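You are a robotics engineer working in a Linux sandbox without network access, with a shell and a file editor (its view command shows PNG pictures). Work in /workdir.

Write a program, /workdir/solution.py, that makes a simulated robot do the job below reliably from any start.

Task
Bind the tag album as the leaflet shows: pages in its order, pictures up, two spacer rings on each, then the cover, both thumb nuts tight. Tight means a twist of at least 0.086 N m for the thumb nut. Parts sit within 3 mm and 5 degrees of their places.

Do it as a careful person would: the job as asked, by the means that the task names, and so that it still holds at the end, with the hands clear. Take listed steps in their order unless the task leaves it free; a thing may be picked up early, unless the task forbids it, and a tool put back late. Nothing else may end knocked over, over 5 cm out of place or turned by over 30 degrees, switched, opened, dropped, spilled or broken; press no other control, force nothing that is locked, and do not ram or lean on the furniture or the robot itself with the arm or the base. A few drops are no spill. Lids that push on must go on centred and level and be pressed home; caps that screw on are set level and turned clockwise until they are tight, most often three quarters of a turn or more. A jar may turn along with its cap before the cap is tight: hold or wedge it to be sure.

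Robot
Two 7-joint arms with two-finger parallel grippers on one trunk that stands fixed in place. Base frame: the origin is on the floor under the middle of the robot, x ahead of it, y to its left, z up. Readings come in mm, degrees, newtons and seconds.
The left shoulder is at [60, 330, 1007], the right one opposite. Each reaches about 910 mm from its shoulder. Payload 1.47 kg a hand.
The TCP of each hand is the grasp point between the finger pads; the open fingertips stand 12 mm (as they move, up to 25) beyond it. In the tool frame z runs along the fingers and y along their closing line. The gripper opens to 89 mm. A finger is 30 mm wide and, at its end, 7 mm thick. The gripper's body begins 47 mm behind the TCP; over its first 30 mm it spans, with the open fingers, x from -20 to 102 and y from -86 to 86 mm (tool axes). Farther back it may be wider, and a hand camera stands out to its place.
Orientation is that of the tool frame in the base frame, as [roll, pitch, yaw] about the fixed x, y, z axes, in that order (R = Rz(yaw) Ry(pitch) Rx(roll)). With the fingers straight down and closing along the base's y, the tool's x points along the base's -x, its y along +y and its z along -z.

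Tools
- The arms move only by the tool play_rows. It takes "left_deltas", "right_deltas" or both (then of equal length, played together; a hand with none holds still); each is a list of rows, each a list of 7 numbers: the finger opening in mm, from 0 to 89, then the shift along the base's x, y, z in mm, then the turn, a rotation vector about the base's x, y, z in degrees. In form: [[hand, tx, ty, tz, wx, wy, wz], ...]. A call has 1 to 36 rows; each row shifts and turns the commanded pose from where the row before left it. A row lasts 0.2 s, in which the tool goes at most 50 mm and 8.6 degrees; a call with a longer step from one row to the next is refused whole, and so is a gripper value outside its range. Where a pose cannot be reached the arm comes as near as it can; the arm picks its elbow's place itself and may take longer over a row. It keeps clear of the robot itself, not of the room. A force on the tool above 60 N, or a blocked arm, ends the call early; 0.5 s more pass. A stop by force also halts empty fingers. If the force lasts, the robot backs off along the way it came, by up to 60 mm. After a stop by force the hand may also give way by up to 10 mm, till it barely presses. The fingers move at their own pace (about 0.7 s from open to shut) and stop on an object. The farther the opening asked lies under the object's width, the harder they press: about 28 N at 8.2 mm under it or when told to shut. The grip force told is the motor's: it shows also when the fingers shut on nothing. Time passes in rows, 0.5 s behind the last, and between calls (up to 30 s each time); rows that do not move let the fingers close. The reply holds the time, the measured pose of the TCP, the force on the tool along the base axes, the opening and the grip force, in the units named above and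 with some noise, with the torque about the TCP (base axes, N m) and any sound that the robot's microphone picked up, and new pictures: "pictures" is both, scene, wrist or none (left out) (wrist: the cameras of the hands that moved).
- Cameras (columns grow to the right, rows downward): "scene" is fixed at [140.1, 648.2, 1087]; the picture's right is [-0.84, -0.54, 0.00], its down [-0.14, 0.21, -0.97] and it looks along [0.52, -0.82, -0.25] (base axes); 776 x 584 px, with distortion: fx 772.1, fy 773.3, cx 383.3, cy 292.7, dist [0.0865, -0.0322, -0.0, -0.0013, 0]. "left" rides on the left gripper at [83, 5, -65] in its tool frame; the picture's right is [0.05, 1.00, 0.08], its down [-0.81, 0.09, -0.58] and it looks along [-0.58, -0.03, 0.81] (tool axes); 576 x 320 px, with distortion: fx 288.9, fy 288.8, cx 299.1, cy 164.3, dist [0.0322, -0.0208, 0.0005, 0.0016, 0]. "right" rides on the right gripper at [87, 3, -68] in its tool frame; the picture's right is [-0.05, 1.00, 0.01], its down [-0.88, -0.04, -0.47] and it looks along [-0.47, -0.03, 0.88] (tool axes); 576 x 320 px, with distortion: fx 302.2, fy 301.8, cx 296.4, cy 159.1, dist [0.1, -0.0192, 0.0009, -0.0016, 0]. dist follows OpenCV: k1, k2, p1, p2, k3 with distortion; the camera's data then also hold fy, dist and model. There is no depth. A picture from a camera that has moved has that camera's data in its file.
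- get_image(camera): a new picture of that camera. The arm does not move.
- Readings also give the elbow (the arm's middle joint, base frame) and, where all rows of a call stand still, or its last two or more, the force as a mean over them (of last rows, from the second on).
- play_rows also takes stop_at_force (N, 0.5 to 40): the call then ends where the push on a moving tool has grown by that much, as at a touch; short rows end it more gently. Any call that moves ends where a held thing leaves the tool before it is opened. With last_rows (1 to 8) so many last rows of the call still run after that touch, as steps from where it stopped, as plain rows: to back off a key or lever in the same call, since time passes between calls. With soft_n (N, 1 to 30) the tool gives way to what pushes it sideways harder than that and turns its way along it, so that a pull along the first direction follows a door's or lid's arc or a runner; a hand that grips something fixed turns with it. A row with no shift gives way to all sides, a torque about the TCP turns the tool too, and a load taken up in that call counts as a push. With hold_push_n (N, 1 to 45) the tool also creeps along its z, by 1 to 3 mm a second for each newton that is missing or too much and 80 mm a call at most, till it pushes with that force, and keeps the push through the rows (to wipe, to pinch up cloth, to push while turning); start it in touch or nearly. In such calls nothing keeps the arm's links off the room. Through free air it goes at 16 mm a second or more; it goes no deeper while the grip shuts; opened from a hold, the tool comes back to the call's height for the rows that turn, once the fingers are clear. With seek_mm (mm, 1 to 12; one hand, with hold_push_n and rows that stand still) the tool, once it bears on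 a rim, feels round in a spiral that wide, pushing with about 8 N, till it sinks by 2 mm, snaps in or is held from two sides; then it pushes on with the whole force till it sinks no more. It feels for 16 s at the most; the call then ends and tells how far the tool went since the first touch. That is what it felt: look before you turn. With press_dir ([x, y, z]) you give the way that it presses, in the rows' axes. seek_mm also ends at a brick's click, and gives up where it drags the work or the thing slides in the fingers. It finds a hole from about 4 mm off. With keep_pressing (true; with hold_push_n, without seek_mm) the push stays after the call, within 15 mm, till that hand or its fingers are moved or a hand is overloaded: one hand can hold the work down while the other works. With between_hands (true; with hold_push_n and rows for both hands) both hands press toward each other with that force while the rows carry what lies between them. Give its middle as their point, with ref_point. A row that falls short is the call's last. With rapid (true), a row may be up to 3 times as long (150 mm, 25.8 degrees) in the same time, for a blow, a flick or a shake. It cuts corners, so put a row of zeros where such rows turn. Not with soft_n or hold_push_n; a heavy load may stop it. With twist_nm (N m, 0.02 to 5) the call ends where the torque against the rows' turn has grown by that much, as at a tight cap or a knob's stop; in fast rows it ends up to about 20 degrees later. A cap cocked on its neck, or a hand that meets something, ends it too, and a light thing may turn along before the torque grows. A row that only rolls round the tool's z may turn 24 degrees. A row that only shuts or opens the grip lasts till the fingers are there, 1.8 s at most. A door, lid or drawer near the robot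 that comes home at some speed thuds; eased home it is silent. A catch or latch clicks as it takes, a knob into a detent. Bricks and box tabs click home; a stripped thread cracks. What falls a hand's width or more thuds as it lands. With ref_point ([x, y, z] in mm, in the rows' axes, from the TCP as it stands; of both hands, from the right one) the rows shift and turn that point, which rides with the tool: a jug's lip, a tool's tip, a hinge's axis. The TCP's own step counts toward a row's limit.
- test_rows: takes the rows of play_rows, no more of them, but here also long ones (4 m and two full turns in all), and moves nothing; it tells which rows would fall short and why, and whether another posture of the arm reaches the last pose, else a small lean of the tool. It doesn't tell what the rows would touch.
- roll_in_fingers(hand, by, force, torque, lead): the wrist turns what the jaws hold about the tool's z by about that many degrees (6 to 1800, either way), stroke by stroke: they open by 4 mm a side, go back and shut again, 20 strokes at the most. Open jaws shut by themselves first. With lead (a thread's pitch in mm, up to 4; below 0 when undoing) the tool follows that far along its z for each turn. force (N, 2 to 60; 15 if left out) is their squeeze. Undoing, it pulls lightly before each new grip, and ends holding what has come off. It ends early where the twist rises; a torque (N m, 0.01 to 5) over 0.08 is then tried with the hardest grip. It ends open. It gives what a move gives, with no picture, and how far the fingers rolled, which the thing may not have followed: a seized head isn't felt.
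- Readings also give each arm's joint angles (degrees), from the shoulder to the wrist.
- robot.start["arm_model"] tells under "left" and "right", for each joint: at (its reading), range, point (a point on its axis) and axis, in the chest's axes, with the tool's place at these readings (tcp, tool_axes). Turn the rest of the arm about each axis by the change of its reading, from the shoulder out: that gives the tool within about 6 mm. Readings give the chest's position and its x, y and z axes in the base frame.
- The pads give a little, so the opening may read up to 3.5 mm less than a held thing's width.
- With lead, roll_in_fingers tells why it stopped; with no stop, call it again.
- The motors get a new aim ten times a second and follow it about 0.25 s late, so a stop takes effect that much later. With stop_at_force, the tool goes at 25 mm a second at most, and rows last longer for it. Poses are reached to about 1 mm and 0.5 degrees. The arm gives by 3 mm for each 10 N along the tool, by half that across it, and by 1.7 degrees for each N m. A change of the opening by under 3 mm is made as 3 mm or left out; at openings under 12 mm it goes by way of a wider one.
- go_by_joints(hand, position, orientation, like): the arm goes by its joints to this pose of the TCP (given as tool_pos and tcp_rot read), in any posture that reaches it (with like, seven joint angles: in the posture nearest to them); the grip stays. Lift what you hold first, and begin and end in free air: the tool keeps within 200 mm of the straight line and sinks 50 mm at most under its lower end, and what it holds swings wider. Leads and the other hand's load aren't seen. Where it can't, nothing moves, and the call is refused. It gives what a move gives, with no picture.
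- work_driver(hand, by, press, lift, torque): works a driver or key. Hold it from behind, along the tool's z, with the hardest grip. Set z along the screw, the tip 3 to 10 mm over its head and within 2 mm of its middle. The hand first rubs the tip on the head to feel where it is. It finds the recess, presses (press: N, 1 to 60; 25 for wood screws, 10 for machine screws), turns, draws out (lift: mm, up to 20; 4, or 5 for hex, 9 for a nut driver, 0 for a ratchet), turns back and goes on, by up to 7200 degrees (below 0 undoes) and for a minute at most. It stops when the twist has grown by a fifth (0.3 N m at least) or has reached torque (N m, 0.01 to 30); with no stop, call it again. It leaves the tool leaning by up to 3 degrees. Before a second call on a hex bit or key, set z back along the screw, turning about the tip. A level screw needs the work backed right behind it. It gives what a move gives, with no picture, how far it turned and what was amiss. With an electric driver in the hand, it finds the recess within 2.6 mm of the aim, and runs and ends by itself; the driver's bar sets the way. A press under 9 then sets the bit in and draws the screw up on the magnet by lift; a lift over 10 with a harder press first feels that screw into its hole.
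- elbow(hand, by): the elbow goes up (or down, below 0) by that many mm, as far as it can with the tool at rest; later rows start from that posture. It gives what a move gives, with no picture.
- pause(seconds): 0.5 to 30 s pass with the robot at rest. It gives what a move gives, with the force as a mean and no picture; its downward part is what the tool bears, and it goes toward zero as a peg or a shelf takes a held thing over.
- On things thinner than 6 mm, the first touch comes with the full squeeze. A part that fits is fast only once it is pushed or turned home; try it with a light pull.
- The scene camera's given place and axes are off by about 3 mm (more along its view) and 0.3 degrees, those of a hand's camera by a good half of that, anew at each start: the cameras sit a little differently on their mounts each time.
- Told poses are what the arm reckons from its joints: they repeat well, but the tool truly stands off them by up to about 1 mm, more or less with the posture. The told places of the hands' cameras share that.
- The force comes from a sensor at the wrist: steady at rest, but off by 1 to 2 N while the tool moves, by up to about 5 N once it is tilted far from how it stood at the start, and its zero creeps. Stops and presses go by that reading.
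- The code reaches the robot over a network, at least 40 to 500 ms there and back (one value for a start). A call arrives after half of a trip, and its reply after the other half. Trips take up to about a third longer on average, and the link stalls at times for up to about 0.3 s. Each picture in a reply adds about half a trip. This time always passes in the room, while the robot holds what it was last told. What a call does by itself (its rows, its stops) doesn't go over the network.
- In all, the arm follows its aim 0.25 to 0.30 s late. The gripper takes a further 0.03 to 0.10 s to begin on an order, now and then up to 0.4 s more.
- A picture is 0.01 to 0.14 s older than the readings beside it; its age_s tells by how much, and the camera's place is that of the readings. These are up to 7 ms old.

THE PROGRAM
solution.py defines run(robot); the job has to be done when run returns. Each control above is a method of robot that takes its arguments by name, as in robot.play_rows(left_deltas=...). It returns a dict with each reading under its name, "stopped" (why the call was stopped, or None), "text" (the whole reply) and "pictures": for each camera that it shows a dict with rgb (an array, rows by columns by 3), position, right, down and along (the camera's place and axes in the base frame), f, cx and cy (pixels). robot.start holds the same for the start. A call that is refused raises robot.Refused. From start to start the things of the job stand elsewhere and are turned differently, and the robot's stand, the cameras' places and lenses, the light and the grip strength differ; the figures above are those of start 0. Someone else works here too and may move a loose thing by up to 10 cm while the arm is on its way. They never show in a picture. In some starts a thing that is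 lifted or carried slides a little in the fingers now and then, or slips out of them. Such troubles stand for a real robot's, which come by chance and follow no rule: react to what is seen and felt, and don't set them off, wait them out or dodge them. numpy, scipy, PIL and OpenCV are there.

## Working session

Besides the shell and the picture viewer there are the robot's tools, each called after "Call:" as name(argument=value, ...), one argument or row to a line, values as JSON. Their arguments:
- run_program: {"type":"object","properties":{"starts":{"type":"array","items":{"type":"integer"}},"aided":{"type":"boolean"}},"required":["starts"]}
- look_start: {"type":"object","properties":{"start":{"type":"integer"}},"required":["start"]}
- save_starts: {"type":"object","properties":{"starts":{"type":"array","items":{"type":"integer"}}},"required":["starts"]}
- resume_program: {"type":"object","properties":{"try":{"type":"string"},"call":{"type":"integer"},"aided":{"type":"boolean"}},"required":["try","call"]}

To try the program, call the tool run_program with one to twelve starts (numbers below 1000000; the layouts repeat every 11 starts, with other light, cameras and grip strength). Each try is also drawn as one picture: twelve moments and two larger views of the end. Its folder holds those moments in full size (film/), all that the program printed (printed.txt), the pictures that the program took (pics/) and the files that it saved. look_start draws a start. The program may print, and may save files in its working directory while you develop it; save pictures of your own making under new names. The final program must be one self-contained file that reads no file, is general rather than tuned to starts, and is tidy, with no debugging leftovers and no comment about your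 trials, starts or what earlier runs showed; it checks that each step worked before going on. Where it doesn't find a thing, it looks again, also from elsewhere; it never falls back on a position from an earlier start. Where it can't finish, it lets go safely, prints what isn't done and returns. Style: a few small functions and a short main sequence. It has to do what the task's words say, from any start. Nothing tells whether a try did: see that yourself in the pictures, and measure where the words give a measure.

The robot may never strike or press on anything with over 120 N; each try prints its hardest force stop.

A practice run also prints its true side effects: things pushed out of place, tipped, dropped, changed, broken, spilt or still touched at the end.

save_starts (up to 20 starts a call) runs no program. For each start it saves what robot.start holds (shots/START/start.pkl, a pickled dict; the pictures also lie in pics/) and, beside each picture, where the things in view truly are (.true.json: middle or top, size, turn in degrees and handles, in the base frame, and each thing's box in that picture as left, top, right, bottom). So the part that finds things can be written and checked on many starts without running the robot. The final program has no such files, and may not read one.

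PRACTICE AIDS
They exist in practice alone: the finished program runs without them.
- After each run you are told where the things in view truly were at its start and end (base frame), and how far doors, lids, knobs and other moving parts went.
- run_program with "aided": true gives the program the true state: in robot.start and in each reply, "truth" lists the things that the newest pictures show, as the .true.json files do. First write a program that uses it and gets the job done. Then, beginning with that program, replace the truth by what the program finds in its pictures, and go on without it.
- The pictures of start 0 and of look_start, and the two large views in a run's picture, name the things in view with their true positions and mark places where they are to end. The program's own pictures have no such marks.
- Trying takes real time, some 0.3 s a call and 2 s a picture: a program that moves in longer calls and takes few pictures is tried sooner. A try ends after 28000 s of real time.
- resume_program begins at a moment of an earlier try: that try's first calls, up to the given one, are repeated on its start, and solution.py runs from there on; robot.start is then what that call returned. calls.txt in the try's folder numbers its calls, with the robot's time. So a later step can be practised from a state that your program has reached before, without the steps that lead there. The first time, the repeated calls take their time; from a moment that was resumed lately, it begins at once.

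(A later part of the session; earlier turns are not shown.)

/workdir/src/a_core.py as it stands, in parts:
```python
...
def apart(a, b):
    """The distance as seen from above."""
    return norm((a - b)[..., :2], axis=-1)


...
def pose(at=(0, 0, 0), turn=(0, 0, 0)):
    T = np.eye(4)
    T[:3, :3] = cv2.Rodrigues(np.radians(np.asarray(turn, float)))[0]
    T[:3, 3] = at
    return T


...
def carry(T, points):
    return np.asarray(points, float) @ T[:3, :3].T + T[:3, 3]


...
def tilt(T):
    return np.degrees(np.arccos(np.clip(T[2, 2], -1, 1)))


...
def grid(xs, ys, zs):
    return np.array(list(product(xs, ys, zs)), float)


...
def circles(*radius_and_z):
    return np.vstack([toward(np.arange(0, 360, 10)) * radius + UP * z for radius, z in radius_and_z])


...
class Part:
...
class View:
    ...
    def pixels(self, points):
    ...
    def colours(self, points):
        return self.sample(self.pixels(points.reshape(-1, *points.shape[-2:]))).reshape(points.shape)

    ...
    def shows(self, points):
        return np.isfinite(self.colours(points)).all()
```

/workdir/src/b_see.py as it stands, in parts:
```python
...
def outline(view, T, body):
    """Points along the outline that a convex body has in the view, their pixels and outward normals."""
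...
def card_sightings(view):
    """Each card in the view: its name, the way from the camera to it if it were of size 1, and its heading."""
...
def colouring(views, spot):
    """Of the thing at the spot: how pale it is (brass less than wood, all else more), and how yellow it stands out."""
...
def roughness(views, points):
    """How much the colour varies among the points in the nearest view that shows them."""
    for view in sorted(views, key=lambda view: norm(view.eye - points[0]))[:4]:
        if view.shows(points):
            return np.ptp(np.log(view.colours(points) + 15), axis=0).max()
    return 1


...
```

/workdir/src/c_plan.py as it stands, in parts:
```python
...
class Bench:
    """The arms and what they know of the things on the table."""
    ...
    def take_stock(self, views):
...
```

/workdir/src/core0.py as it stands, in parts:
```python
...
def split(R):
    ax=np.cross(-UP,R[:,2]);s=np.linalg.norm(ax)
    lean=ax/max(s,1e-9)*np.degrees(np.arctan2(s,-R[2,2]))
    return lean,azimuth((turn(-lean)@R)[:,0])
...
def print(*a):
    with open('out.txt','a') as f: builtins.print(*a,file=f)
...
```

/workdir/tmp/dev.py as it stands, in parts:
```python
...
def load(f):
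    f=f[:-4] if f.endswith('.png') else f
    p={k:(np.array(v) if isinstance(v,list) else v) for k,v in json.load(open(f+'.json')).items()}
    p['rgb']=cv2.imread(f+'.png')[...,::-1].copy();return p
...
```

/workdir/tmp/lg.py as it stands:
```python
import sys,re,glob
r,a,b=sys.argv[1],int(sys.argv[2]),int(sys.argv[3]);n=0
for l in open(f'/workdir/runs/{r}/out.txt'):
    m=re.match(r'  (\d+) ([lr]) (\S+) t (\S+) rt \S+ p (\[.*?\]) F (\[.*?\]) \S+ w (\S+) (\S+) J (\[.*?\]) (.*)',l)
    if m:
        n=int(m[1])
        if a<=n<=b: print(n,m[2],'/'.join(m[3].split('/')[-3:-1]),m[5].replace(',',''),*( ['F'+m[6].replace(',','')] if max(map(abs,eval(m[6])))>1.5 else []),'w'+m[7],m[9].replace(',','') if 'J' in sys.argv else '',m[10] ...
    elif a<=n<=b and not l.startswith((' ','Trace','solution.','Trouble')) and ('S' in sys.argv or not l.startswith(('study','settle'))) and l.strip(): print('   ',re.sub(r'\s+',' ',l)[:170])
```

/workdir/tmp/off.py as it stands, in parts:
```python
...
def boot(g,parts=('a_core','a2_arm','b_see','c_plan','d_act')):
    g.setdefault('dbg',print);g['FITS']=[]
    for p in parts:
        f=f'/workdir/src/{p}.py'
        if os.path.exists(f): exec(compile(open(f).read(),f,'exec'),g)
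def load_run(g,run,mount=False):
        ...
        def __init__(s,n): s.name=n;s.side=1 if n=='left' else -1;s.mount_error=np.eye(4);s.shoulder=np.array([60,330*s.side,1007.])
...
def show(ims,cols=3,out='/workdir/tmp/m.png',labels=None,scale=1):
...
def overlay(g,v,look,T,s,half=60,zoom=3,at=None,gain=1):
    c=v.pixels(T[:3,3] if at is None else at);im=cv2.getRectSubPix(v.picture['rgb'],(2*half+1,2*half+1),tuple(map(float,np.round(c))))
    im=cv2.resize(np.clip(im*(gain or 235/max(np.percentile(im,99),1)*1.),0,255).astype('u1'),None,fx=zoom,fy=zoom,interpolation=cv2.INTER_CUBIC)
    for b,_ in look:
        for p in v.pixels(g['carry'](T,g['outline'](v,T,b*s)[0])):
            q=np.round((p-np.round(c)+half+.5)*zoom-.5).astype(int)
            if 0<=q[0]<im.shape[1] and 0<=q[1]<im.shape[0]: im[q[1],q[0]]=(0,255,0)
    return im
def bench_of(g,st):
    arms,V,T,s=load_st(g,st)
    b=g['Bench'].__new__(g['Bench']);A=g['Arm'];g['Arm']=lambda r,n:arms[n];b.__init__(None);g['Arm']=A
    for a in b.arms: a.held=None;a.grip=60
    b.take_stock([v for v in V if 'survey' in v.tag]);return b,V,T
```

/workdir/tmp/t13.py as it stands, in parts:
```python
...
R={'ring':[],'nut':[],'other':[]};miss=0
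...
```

```bash
cd /workdir; python tmp/lg.py 020_start7 22 80 | grep 'read_nut\|plan nut\|NUTMOVE\|feel\|take/grasp'; echo ...; python tmp/lg.py 020_start7 536 574 | grep -v 'survey\|settle\|rise\|look'; cat tmp/fits.py
```

```text
    read_nut [783.49 348.49 749.39] [ 0. -0. -1.] -0.46440865751604454 
    plan nut [783. 348. 749.] left 21.2 [20.8 0.4 0. 0.1] G [ 0. 10. -23.] [12. -0.] 90 post [-1. 91. 87.] [ 28. 100. 124.] gap -15.5 3.0 tilt 112 
    plan nut [783. 348. 749.] left 1.3 [0.6 0.1 0.7 0.1] G [ 0. 0. -25.] [-25. 0.] 15 post [91. 37. 27.] [137. 54. 96.] gap 4.6 3.1 tilt 180 
    NUTMOVE 180 
32 l grasp/feel [783.8 348.3 774.4] w25.9  
33 l take/grasp [783.8 348.3 774.5] w16.8  
36 l set_down/feel [669.9 239.5 774.3] w16.8  STOP row
    read_nut [669.95 239.14 749.27] [ 0. -0. -1.] -0.4846513966983549 
    plan nut [670. 239. 749.] left 0.4 [0. 0.4 0. 0.1] G [ 10. 0. -23.] [12. 0.] 0 post [44. 86. 7.] [ 28. 100. 124.] gap 3.4 3.0 tilt 112 
    NUTMOVE 180 
50 l grasp/feel [679.5 238.5 771.5] w25.2  
51 l take/grasp [679.6 238.6 771.7] w16.8  
54 l set_down/feel [671.2 221.4 783.5] F[-0.3 -1.9 4.1] w16.8  STOP row
    read_nut [670.08 231.69 764.74] [-0.99 -0.15 -0. ] 0.0018161524393401733 
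    read_nut [ 713.13 -283.51 748.22] [0. 0. 1.] -0.2294435543369321 
    plan nut [ 713. -284. 748.] left 611.8 [611.7 0. 0.1 0. ] G [ 0. 0. 23.] [10. 0.] -45 post [-131. 80. 2.] [71. 67. 64.] gap 3.0 43.9 tilt 0 
    plan nut [ 713. -284. 748.] right 1.6 [0. 1.6 0. 1.6] G [ 0. 0. 21.] [0. 0.] 0 post [69. 68. 4.] [84. 65. 27.] gap 2.9 2.9 tilt 0 
    NUTMOVE 0 
69 r grasp/feel [713.2 -283.2 768.7] w25.9  
70 r take/grasp [713.2 -283.2 768.7] w16.8  
73 r set_down/feel [629.5 -40.3 768.7] w16.8  STOP row
    read_nut [629.59 -40.11 748.28] [0. 0. 1.] -0.2409236255102713 
    plan nut [630. -40. 748.] left 0.1 [0. 0. 0.1 0. ] G [ 0. 0. 23.] [10. 0.] 0 post [79. 57. 38.] [71. 67. 64.] gap 3.4 43.9 tilt 0 
...
    refit nut 0.81 [0.18 0.65 0.27] [ 0. -0. 0.] [232, 233] [741.1 144.94 809.99] 
    BOUND nut [ 0.65 -0.17 0.27] [ 0. -0. 0.] 
    read_nut [678.88 233.47 749.12] [-0.16 0.99 0. ] -0.011861620135757284 
    refit nut 0.81 [-0.02 -0.05 -0.02] [-2.24 -0. 0. ] [235, 236] [678.87 233.42 749.11] 
    plan nut [679. 233. 749.] left 1.5 [0.3 1.2 0. 1.2] G [-21. 0. 10.] [78. 0.] 0 post [116. 57. 98.] [ 19. 93. 115.] gap 2.0 2.5 tilt 22 
    NUTMOVE 90 
    refit nut 0.84 [-0.02 -0.23 0.72] [ 0.05 0. -0. ] [238, 239] [678.85 233.19 749.83] 
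543 l grasp/feel [677.0 242.5 771.1] w25.7  
544 l take/grasp [677.0 242.5 771.0] w16.8  
545 l ready_nut/take [677.5 242.4 786.2] w16.8  
546 l ready_nut/set_down [730.9 342.7 782.4] F[1.2 -2.1 1.2] w16.8  
547 l set_down/feel [729.8 342.9 768.2] F[0.9 -1.8 1.2] w16.8  STOP row
548 l ready_nut/set_down [729.8 342.9 768.2] F[1.2 -1.6 0.9] w16.8  
549 l set_down/release [729.8 342.9 768.2] F[0.9 -1.9 0.8] w25.7  
    read_nut [730.17 356.73 747.53] [0. 0. 1.] -0.2527199084453916 
    refit nut 0.97 [ 0. -0.01 0. ] [0. 0. 0.] [241, 242] [730.17 356.72 747.53] 
    plan nut [730. 357. 748.] left 19.5 [ 0. 17.4 2.1 0. ] G [ 0. 0. 28.] [10. 0.] 0 post [95. 53. 3.] [70. 68. 64.] gap 7.6 -1.5 tilt 0 
    refit nut 0.9 [-0.33 -0.21 -0.23] [0. 0. 0.] [244, 245] [729.85 356.51 747.3 ] 
559 l grasp/feel [729.5 356.9 775.6] w25.7  
560 l take/grasp [729.5 356.9 775.5] w16.8  
561 l fetch/take [729.3 356.7 790.3] w16.8  
    refit front cover 1.0 [-0.73 -0.58 -0.12] [-0.36 -0.05 0.02] [247, 248] [720.64 80.95 791.78] 
    posts 0.40595394022324505 [ 0.25 0.17 -0.02] [721.81 144.57 806.29] 88.94774264245368 [-0.57 -0.75] 
568 l probe/feel [703.3 149.2 840.0] w16.8  STOP row
    THREAD nut (4.5, 0, 0) 4.7 
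571 l probe/feel [703.3 144.6 838.6] w16.8  STOP row
    THREAD nut 0 3.4 
574 l probe/feel [703.4 145.2 838.3] w16.8  STOP row
    THREAD nut [1.1 0. 0. ] 3.1 
"""fits.py run name tagfilter [half zoom cols last]"""
import sys;sys.path.insert(0,'tmp')
from off import *
import warnings;warnings.simplefilter('ignore')
boot(globals())
runs,name,tag=sys.argv[1:4];half,zoom,cols,last=[float(a) for a in sys.argv[4:]]
ims=[];L=[]
for run in runs.split(','):
    arms,V=load_run(globals(),run,True);I=[];M=[]
    for n,s,T,m,ids in pickle.load(open(f'runs/{run}/fits.pkl','rb')):
        held=len(ids)==1
        if name in n and (held if tag=='held' else (tag in V[ids[0]].tag and not held)):
            for i in ids:
                p=Part(n,T,s);I.append(overlay(globals(),V[i],p.looks,T,1,half=int(half),zoom=zoom,gain=0,at=carry(T,p.looks[0][0].mean(0))));M.append(f'{i} {m:.2f}')
    ims+=I[-int(last):];L+=M[-int(last):]
show(ims,int(cols),labels=L)
```

```bash
cd /workdir; python tmp/lg.py 020_start0 464 497 | grep 'read_nut\|refit\|take/grasp'; cat > tmp/vw.py <<'EOF'
"""vw.py run id,id,... [cols scale]: whole views with all fits made on them"""
import sys;sys.path.insert(0,'tmp')
from off import *
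import warnings;warnings.simplefilter('ignore')
boot(globals());ims=[];L=[]
for spec in sys.argv[3:]:
    run,ids=spec.split(':');arms,V=load_run(globals(),run,True);F=pickle.load(open(f'runs/{run}/fits.pkl','rb'))
    for i in map(int,ids.split(',')):
        v=V[i];im=np.clip(v.picture['rgb']*(230/np.percentile(v.picture['rgb'],98)),0,255).astype('u1');lab=f'{run[-7:]} {i}'
        for n,s,T,m,js in F:
            if i in js:
                lab+=f' {n[:2]}{m:.2f}'
                for b,_ in Part(n,T,s).looks:
                    for p in v.pixels(carry(T,outline(v,T,b)[0])).round().astype(int):
                        if 0<=p[0]<576 and 0<=p[1]<320: im[p[1],p[0]]=(0,255,0)
        ims.append(im);L.append(lab)
show(ims,int(sys.argv[1]),labels=L,scale=float(sys.argv[2]))
EOF
python tmp/vw.py 3 0.9 020_start0:210,213,214 020_start3:226,227,343
```

```text
    read_nut [676.13 -20.3 748.34] [0. 0. 1.] -0.22922172186084844 
    refit nut 0.96 [0.08 0.05 0.27] [0. 0. 0.] [234, 235] [676.21 -20.25 748.61] 
    refit nut 0.92 [-1.82 2.4 -0.2 ] [0. 0. 0.] [237, 238] [674.39 -17.85 748.41] 
```

View /workdir/tmp/m.png

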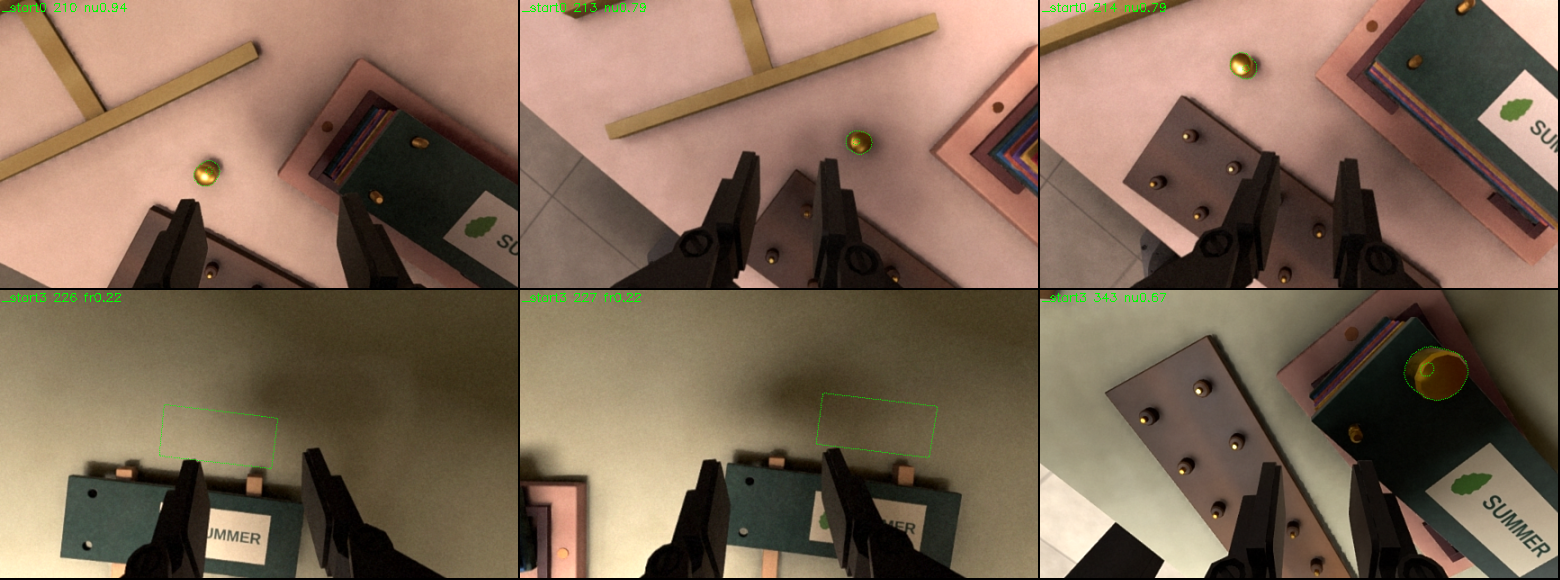

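```bash
cd /workdir; cat > tmp/js.py <<'EOF'
import sys,re,glob,numpy as np
for r in sorted(sum([glob.glob(f'/workdir/runs/{a}*') for a in sys.argv[1:]],[])):
    J={'l':[],'r':[]}
    for l in open(r+'/out.txt'):
        m=re.match(r'  (\d+) ([lr]) .* J (\[.*?\])',l)
        if m: J[m[2]].append(eval(m[3]))
    print(r[-11:],*[(k,np.min(v,0).tolist(),np.max(v,0).tolist()) for k,v in J.items()])
EOF
python tmp/js.py 020 018 | tr -d ','; python - <<'EOF'
import pickle
s=pickle.load(open('/workdir/shots/0/start.pkl','rb'));print(s['arm_model']['left']['range'])
EOF
cat > tmp/t36.py <<'EOF'
import sys;sys.path.insert(0,'tmp')
from off import *
import warnings;warnings.simplefilter('ignore')
boot(globals());dbg=lambda *a:0;ims=[]
for st in range(11,22):
    b,V,T=bench_of(globals(),st)
    for card in b.loose_cards:
        al=np.arange(-66,61,6)*card.size
        r=[max(roughness(card.views, carry(card.pose, grid(a + np.arange(-19, 20), [side * (card.width / 2 + 6)], [0]))) for side in (1,-1)) for a in al]
        v=min(card.views,key=lambda v:norm(v.pixels(card.at)-(288,100)))
        im=np.nan_to_num(v.colours(carry(card.pose,grid(range(-90,90),range(-45,45),[0]).reshape(180,90,3)))).transpose(1,0,2)
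        im=np.vstack([im*200/np.percentile(im,90),np.zeros((32,180,3))]).copy()
        for a,x in zip(al,r): cv2.line(im,(int(90+a),121),(int(90+a),int(121-30*min(x,1))),(0,255,0) if x<.15 else (255,255,0) if x<.3 else (255,0,0),2)
        ims.append(im)
show(ims,9)
EOF
python tmp/t36.py
```

```text
018_start10 ('l' [-27 -14 -43 38 -30 16 -115] [49 80 31 137 40 75 108]) ('r' [-41 -15 -48 48 -28 16 -91] [53 75 51 138 19 82 120])
/018_start2 ('l' [-19 -14 -57 29 -16 16 -111] [71 78 22 137 55 77 109]) ('r' [-26 -64 -136 48 -34 15 -128] [176 67 6 138 54 79 107])
/018_start3 ('l' [-20 -14 -64 47 -14 16 -107] [66 64 14 136 47 73 106]) ('r' [-22 -14 -52 44 -22 16 -120] [60 70 30 137 28 64 112])
/018_start5 ('l' [-20 -15 -42 70 -14 16 -30] [51 46 4 137 20 57 40]) ('r' [-20 -14 -40 66 -17 16 -66] [45 52 5 137 46 66 94])
/020_start0 ('l' [-20 -12 -133 44 -39 17 -31] [111 77 39 135 29 62 92]) ('r' [-20 -11 -57 48 -16 17 -112] [73 71 4 135 60 82 120])
/020_start2 ('l' [-20 -14 -63 45 -14 16 -101] [64 69 16 137 51 70 103]) ('r' [-26 -15 -51 32 -15 15 -122] [62 82 34 138 56 82 110])
/020_start3 ('l' [-19 -13 -51 -4 -14 16 -101] [56 86 21 136 28 88 128]) ('r' [-36 -12 -127 43 -14 17 -118] [105 72 39 136 49 80 104])
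/020_start4 ('l' [-144 -82 -34 45 -40 20 -104] [63 77 150 131 74 92 134]) ('r' [-34 -8 -35 50 -32 19 -94] [51 68 53 132 39 68 118])
/020_start7 ('l' [-20 -13 -61 51 -21 16 -102] [65 81 20 136 43 84 114]) ('r' [-19 -13 -60 48 -14 16 -114] [63 68 13 136 64 88 119])
/020_start8 ('l' [-20 -13 -57 21 -14 17 -115] [75 80 16 136 52 69 87]) ('r' [-20 -80 -149 55 -96 16 -33] [175 68 4 137 34 88 122])
[[-175.0, 175.0], [-116.0, 118.0], [-175.0, 175.0], [-3.0, 181.0], [-175.0, 175.0], [-95.0, 178.0], [-175.0, 175.0]]
```

View /workdir/tmp/m.png

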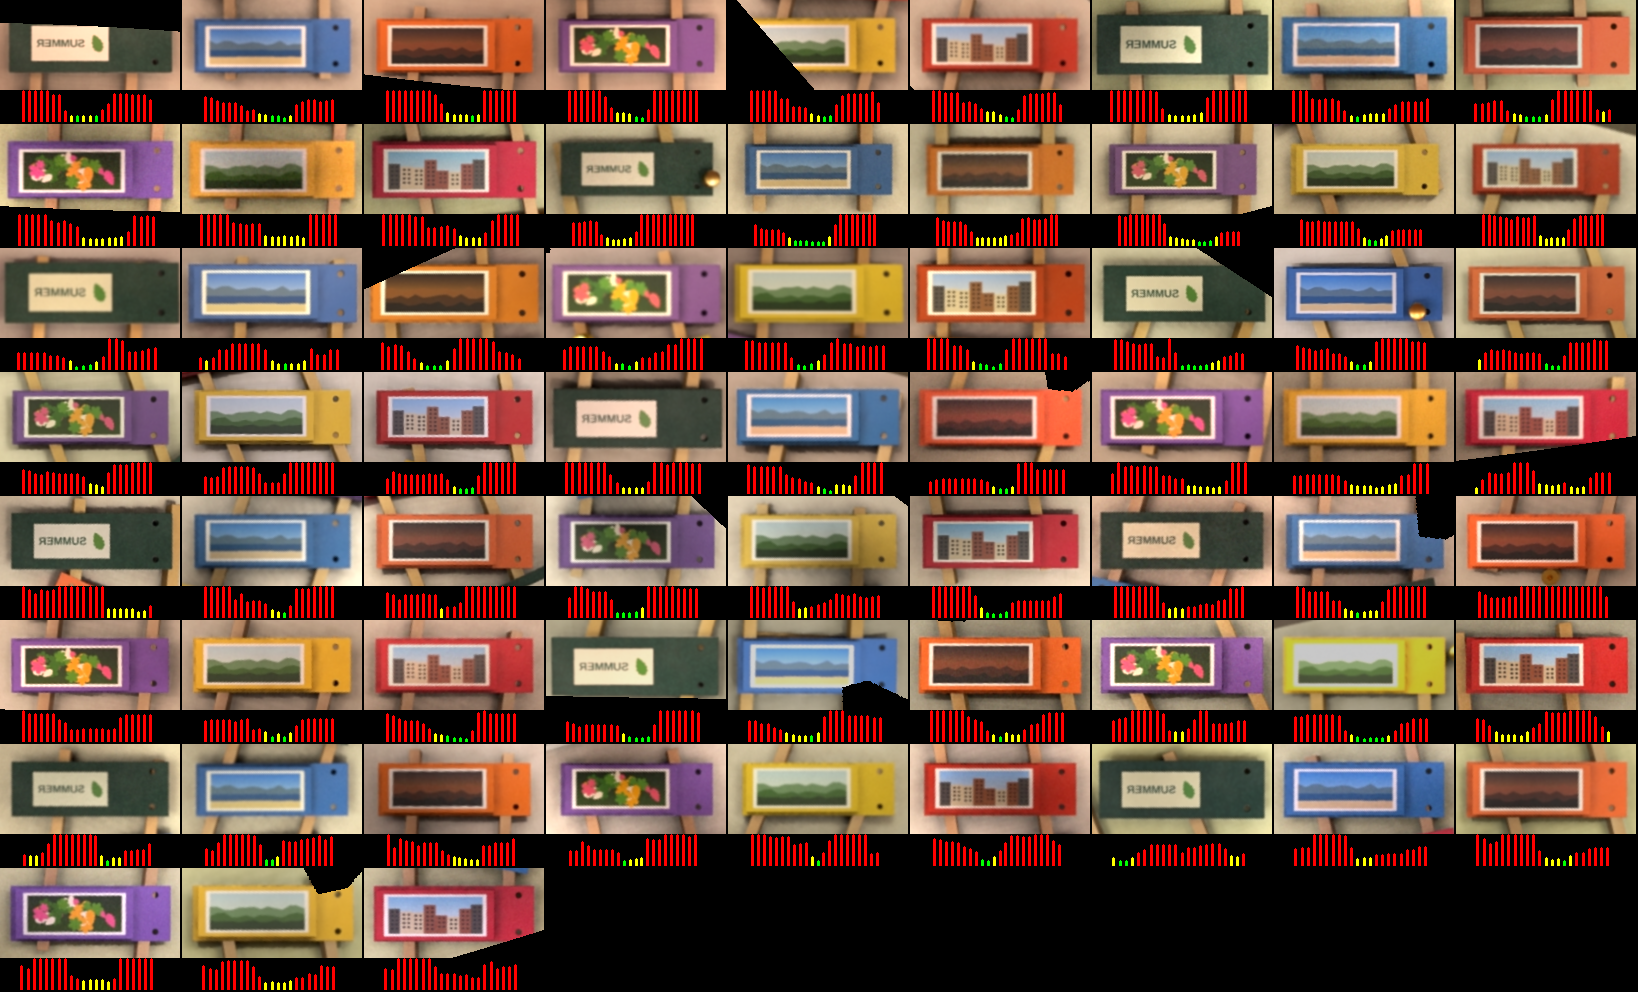

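```bash
cd /workdir; cat > tmp/t37.py <<'EOF'
import pickle,sys,numpy as np
D=pickle.load(open(f'runs/{sys.argv[1]}/views.pkl','rb'));last={}
for d in D:
    for t in d['truth'] or []:
        if any(k in t['name'] for k in sys.argv[2].split(',')):
            key=t['name'];v=np.r_[t['centre'],t['yaw']]
            if not any(np.abs(v-w).max()<1.1 for w in last.setdefault(key,[])): print(d['call'],d['tag'][-30:],key,v,t.get('size'));last[key].append(v)
print({t['name'] for d in D for t in d['truth'] or []})
EOF
python tmp/t37.py 020_start3 back,blue,nut,rest
cat > tmp/t38.py <<'EOF'
import sys;sys.path.insert(0,'tmp')
from off import *
import warnings;warnings.simplefilter('ignore')
boot(globals());dbg=lambda *a:0;ims=[];L=[]
for run,name,k in (('020_start0','red page',0),('020_start7','purple page',0),('020_start3','front cover',-6)):
    arms,V=load_run(globals(),run,True);S=[v for v in V if 'survey' in v.tag]
    S=S[:18] if k==0 else [v for v in S if 628<v.call<650]
    t=[t for v in S for t in v.truth if t['name']==name][0];c=np.array(t['centre'])
    print(run,[(v.id,n,round(h)) for v in S for n,w,h in card_sightings(v) if apart(v.eye+w,c)<40])
    for v in S:
        if v.shows(c[None]): ims.append(overlay(globals(),v,[],pose(c),1,half=110,zoom=1,gain=0));L.append(v.id)
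show(ims,7,labels=L)
EOF
python tmp/t38.py
```

```text
0  blue page [601. 383. 760. 113.] [168.0, 58.0, 7.0]
51 fetch/thread/study/unseen blue page [601. 383. 775. 114.] [168.0, 58.0, 7.0]
52 fetch/thread/study/look blue page [639. 126. 840. -76.] [168.0, 58.0, 7.0]
53 fetch/thread/study/look blue page [637.  63. 839. -76.] [168.0, 58.0, 7.0]
58 fetch/thread/probe/look blue page [736. 100. 814. -76.] [168.0, 58.0, 7.0]
62 on_posts/examine/study/unseen blue page [736. 100. 770. -76.] [168.0, 58.0, 7.0]
176 on_posts/examine/study/unseen blue page [738.  99. 770. -76.] [168.0, 58.0, 7.0]
414 on_posts/examine/study/unseen blue page [740. 100. 770. -77.] [168.0, 58.0, 7.0]
694 on_posts/examine/study/unseen blue page [737.  99. 770. -80.] [168.0, 58.0, 7.0]
695 on_posts/examine/study/look blue page [736.  94. 770. -79.] [168.0, 58.0, 7.0]
{'front cover', 'blue page', 'purple page', 'spacer ring', 'yellow page', 'orange page', 'red page'}
020_start0 []
020_start7 []
020_start3 [(301, 'front cover', 103), (301, 'front cover', 103), (301, 'front cover', 103), (301, 'front cover', 103)]
```

View /workdir/tmp/m.png

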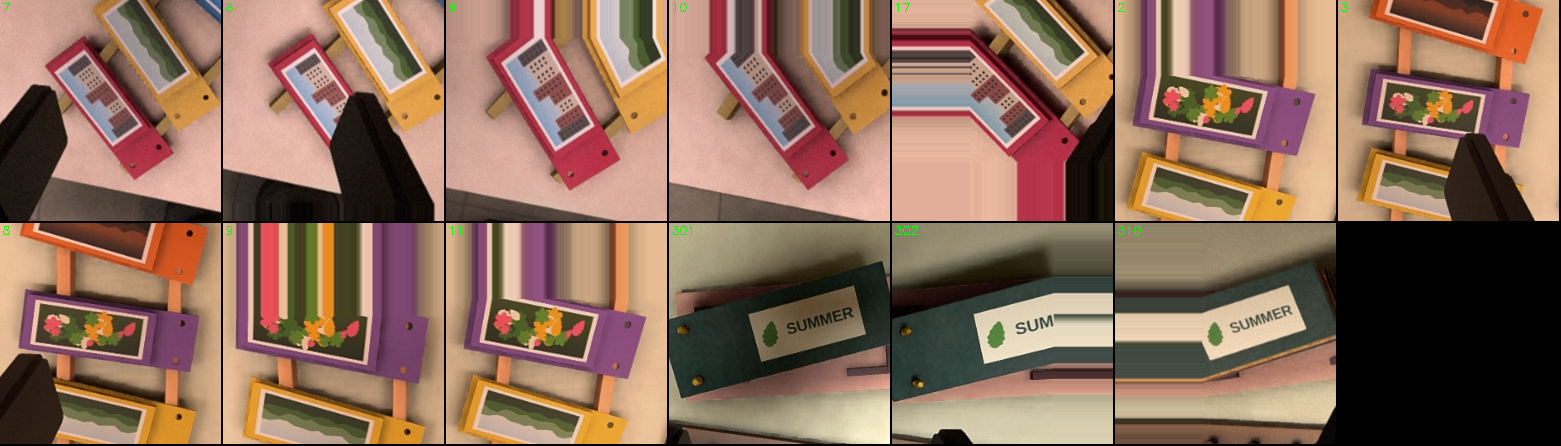

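```bash
cd /workdir; cat > tmp/t39.py <<'EOF'
import sys;sys.path.insert(0,'tmp')
from off import *
import warnings;warnings.simplefilter('ignore')
boot(globals());dbg=lambda *a:0;R=[]
for run in sorted(sum([glob.glob(f'/workdir/runs/{a}*') for a in sys.argv[1:]],[])):
    arms,V=load_run(globals(),run,True);seen=[]
    b=Bench.__new__(Bench);A=Arm;Arm=lambda r,n:arms[n];b.__init__(None);Arm=A
    b.take_stock([v for v in V if 'survey' in v.tag and 'calib' not in v.tag][:18])
    for n,s,T,m,ids in pickle.load(open(f'{run}/fits.pkl','rb')):
        if n!='nut' or len(ids)<2 or m<.5 or T[2,3]>b.table+35: continue
        if sum(norm(T[:3,3]-p)<5 for p in seen)>1: continue
        seen.append(T[:3,3]);vs=[V[i] for i in ids]
        pale,yel=colouring(vs,T[:3,3])
        P=T[:3,3]+circles((2,0),(4,0),(5.5,0))
        sp=max(np.ptp(np.log(v.colours(P)[:,:2].mean(1)+5)) for v in vs)
        R.append((pale/b.wood,yel,sp,m,overlay(globals(),vs[0],[],T,1,half=30,zoom=1.5,gain=0)))
R.sort(key=lambda r:-r[0]);print(len(R),np.percentile([r[:4] for r in R],[0,10,50,90],axis=0))
show([r[4] for r in R[:54]],18,labels=[f'{r[0]*100:.0f} {r[1]*100:.0f} {r[2]*100:.0f}' for r in R])
EOF
python tmp/t39.py 020 018 014
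```

```text
102 [[0.03 0.12 0.69 0.5 ]
 [0.07 0.5  1.15 0.71]
 [0.35 0.85 1.37 0.84]
 [0.54 1.55 1.71 0.96]]
```

View /workdir/tmp/m.png

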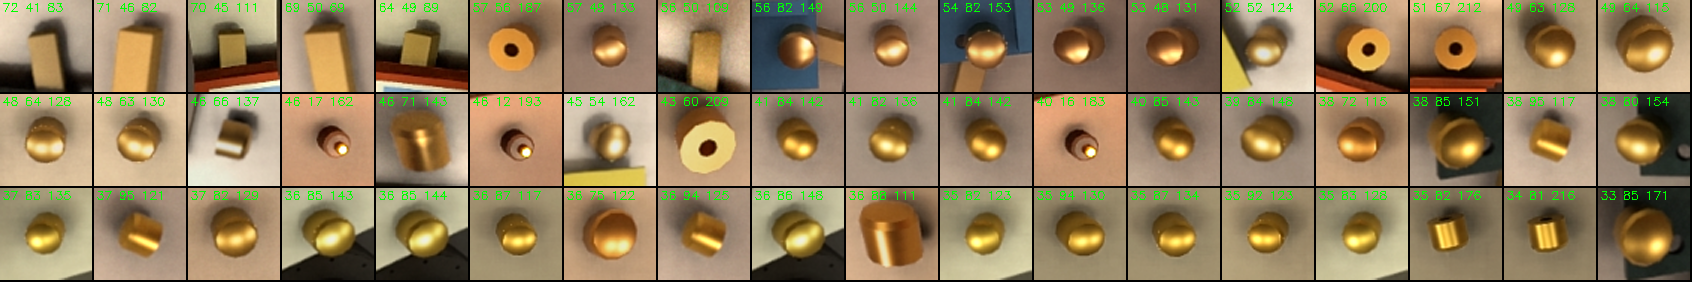

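```bash
cd /workdir; cat > tmp/t40.py <<'EOF'
import sys;sys.path.insert(0,'tmp')
from off import *
import warnings;warnings.simplefilter('ignore')
boot(globals());dbg=lambda *a:0;R=[]
for run in sorted(sum([glob.glob(f'/workdir/runs/{a}*') for a in sys.argv[1:]],[])):
    arms,V=load_run(globals(),run,True)
    for n,s,T,m,ids in pickle.load(open(f'{run}/fits.pkl','rb')):
        if n!='nut' or len(ids)<2 or m<.5 or T[2,3]>785: continue
        vs=[V[i] for i in ids]
        r=[roughness([v],T[:3,3]+circles((1.5,6),(3,6))) for v in vs]
        R.append((min(r),max(r),tilt(T),m,overlay(globals(),vs[np.argmin(r)],[],T,1,half=30,zoom=1.5,gain=0)))
R.sort(key=lambda r:r[0]-9*(45<r[2]<135));print(len(R),sum(45<r[2]<135 for r in R))
show([r[4] for r in R[:36]],18,labels=[f'{r[0]*100:.0f} {r[1]*100:.0f} t{r[2]:.0f}' for r in R])
EOF
python tmp/t40.py 020 018 014
```

```text
204 27
```

View /workdir/tmp/m.png

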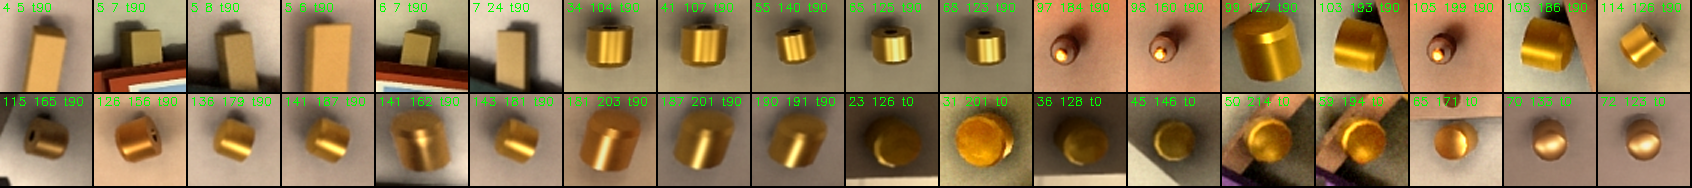

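```bash
cd /workdir; cat > tmp/t41.py <<'EOF'
import sys;sys.path.insert(0,'tmp')
from off import *
import warnings;warnings.simplefilter('ignore')
boot(globals());dbg=lambda *a:0;ims=[]
def unlike(v,P):
    c=np.log((v.colours(P)+4)/(v.white+4))
    return np.maximum(np.ptp(c,axis=-1),-c.mean(-1)/6)
for st in range(11,22):
    b,V,T=bench_of(globals(),st)
    P=grid(range(930,470,-2),range(540,-560,-2),[b.table+10]).reshape(230,-1,3)
    m=np.nan_to_num(np.nanmin([unlike(v,P) for v in b.views],0),nan=1)
    im=np.dstack([m*400]*3);im[m>.1]=(0,0,200);im[m>.15]=(0,200,0);im[m>.2]=(230,230,0);im[m>.3]=(255,255,255)
    ims.append(im)
show(ims,3,labels=range(11))
EOF
python tmp/t41.py
```

```text
(no output)
```

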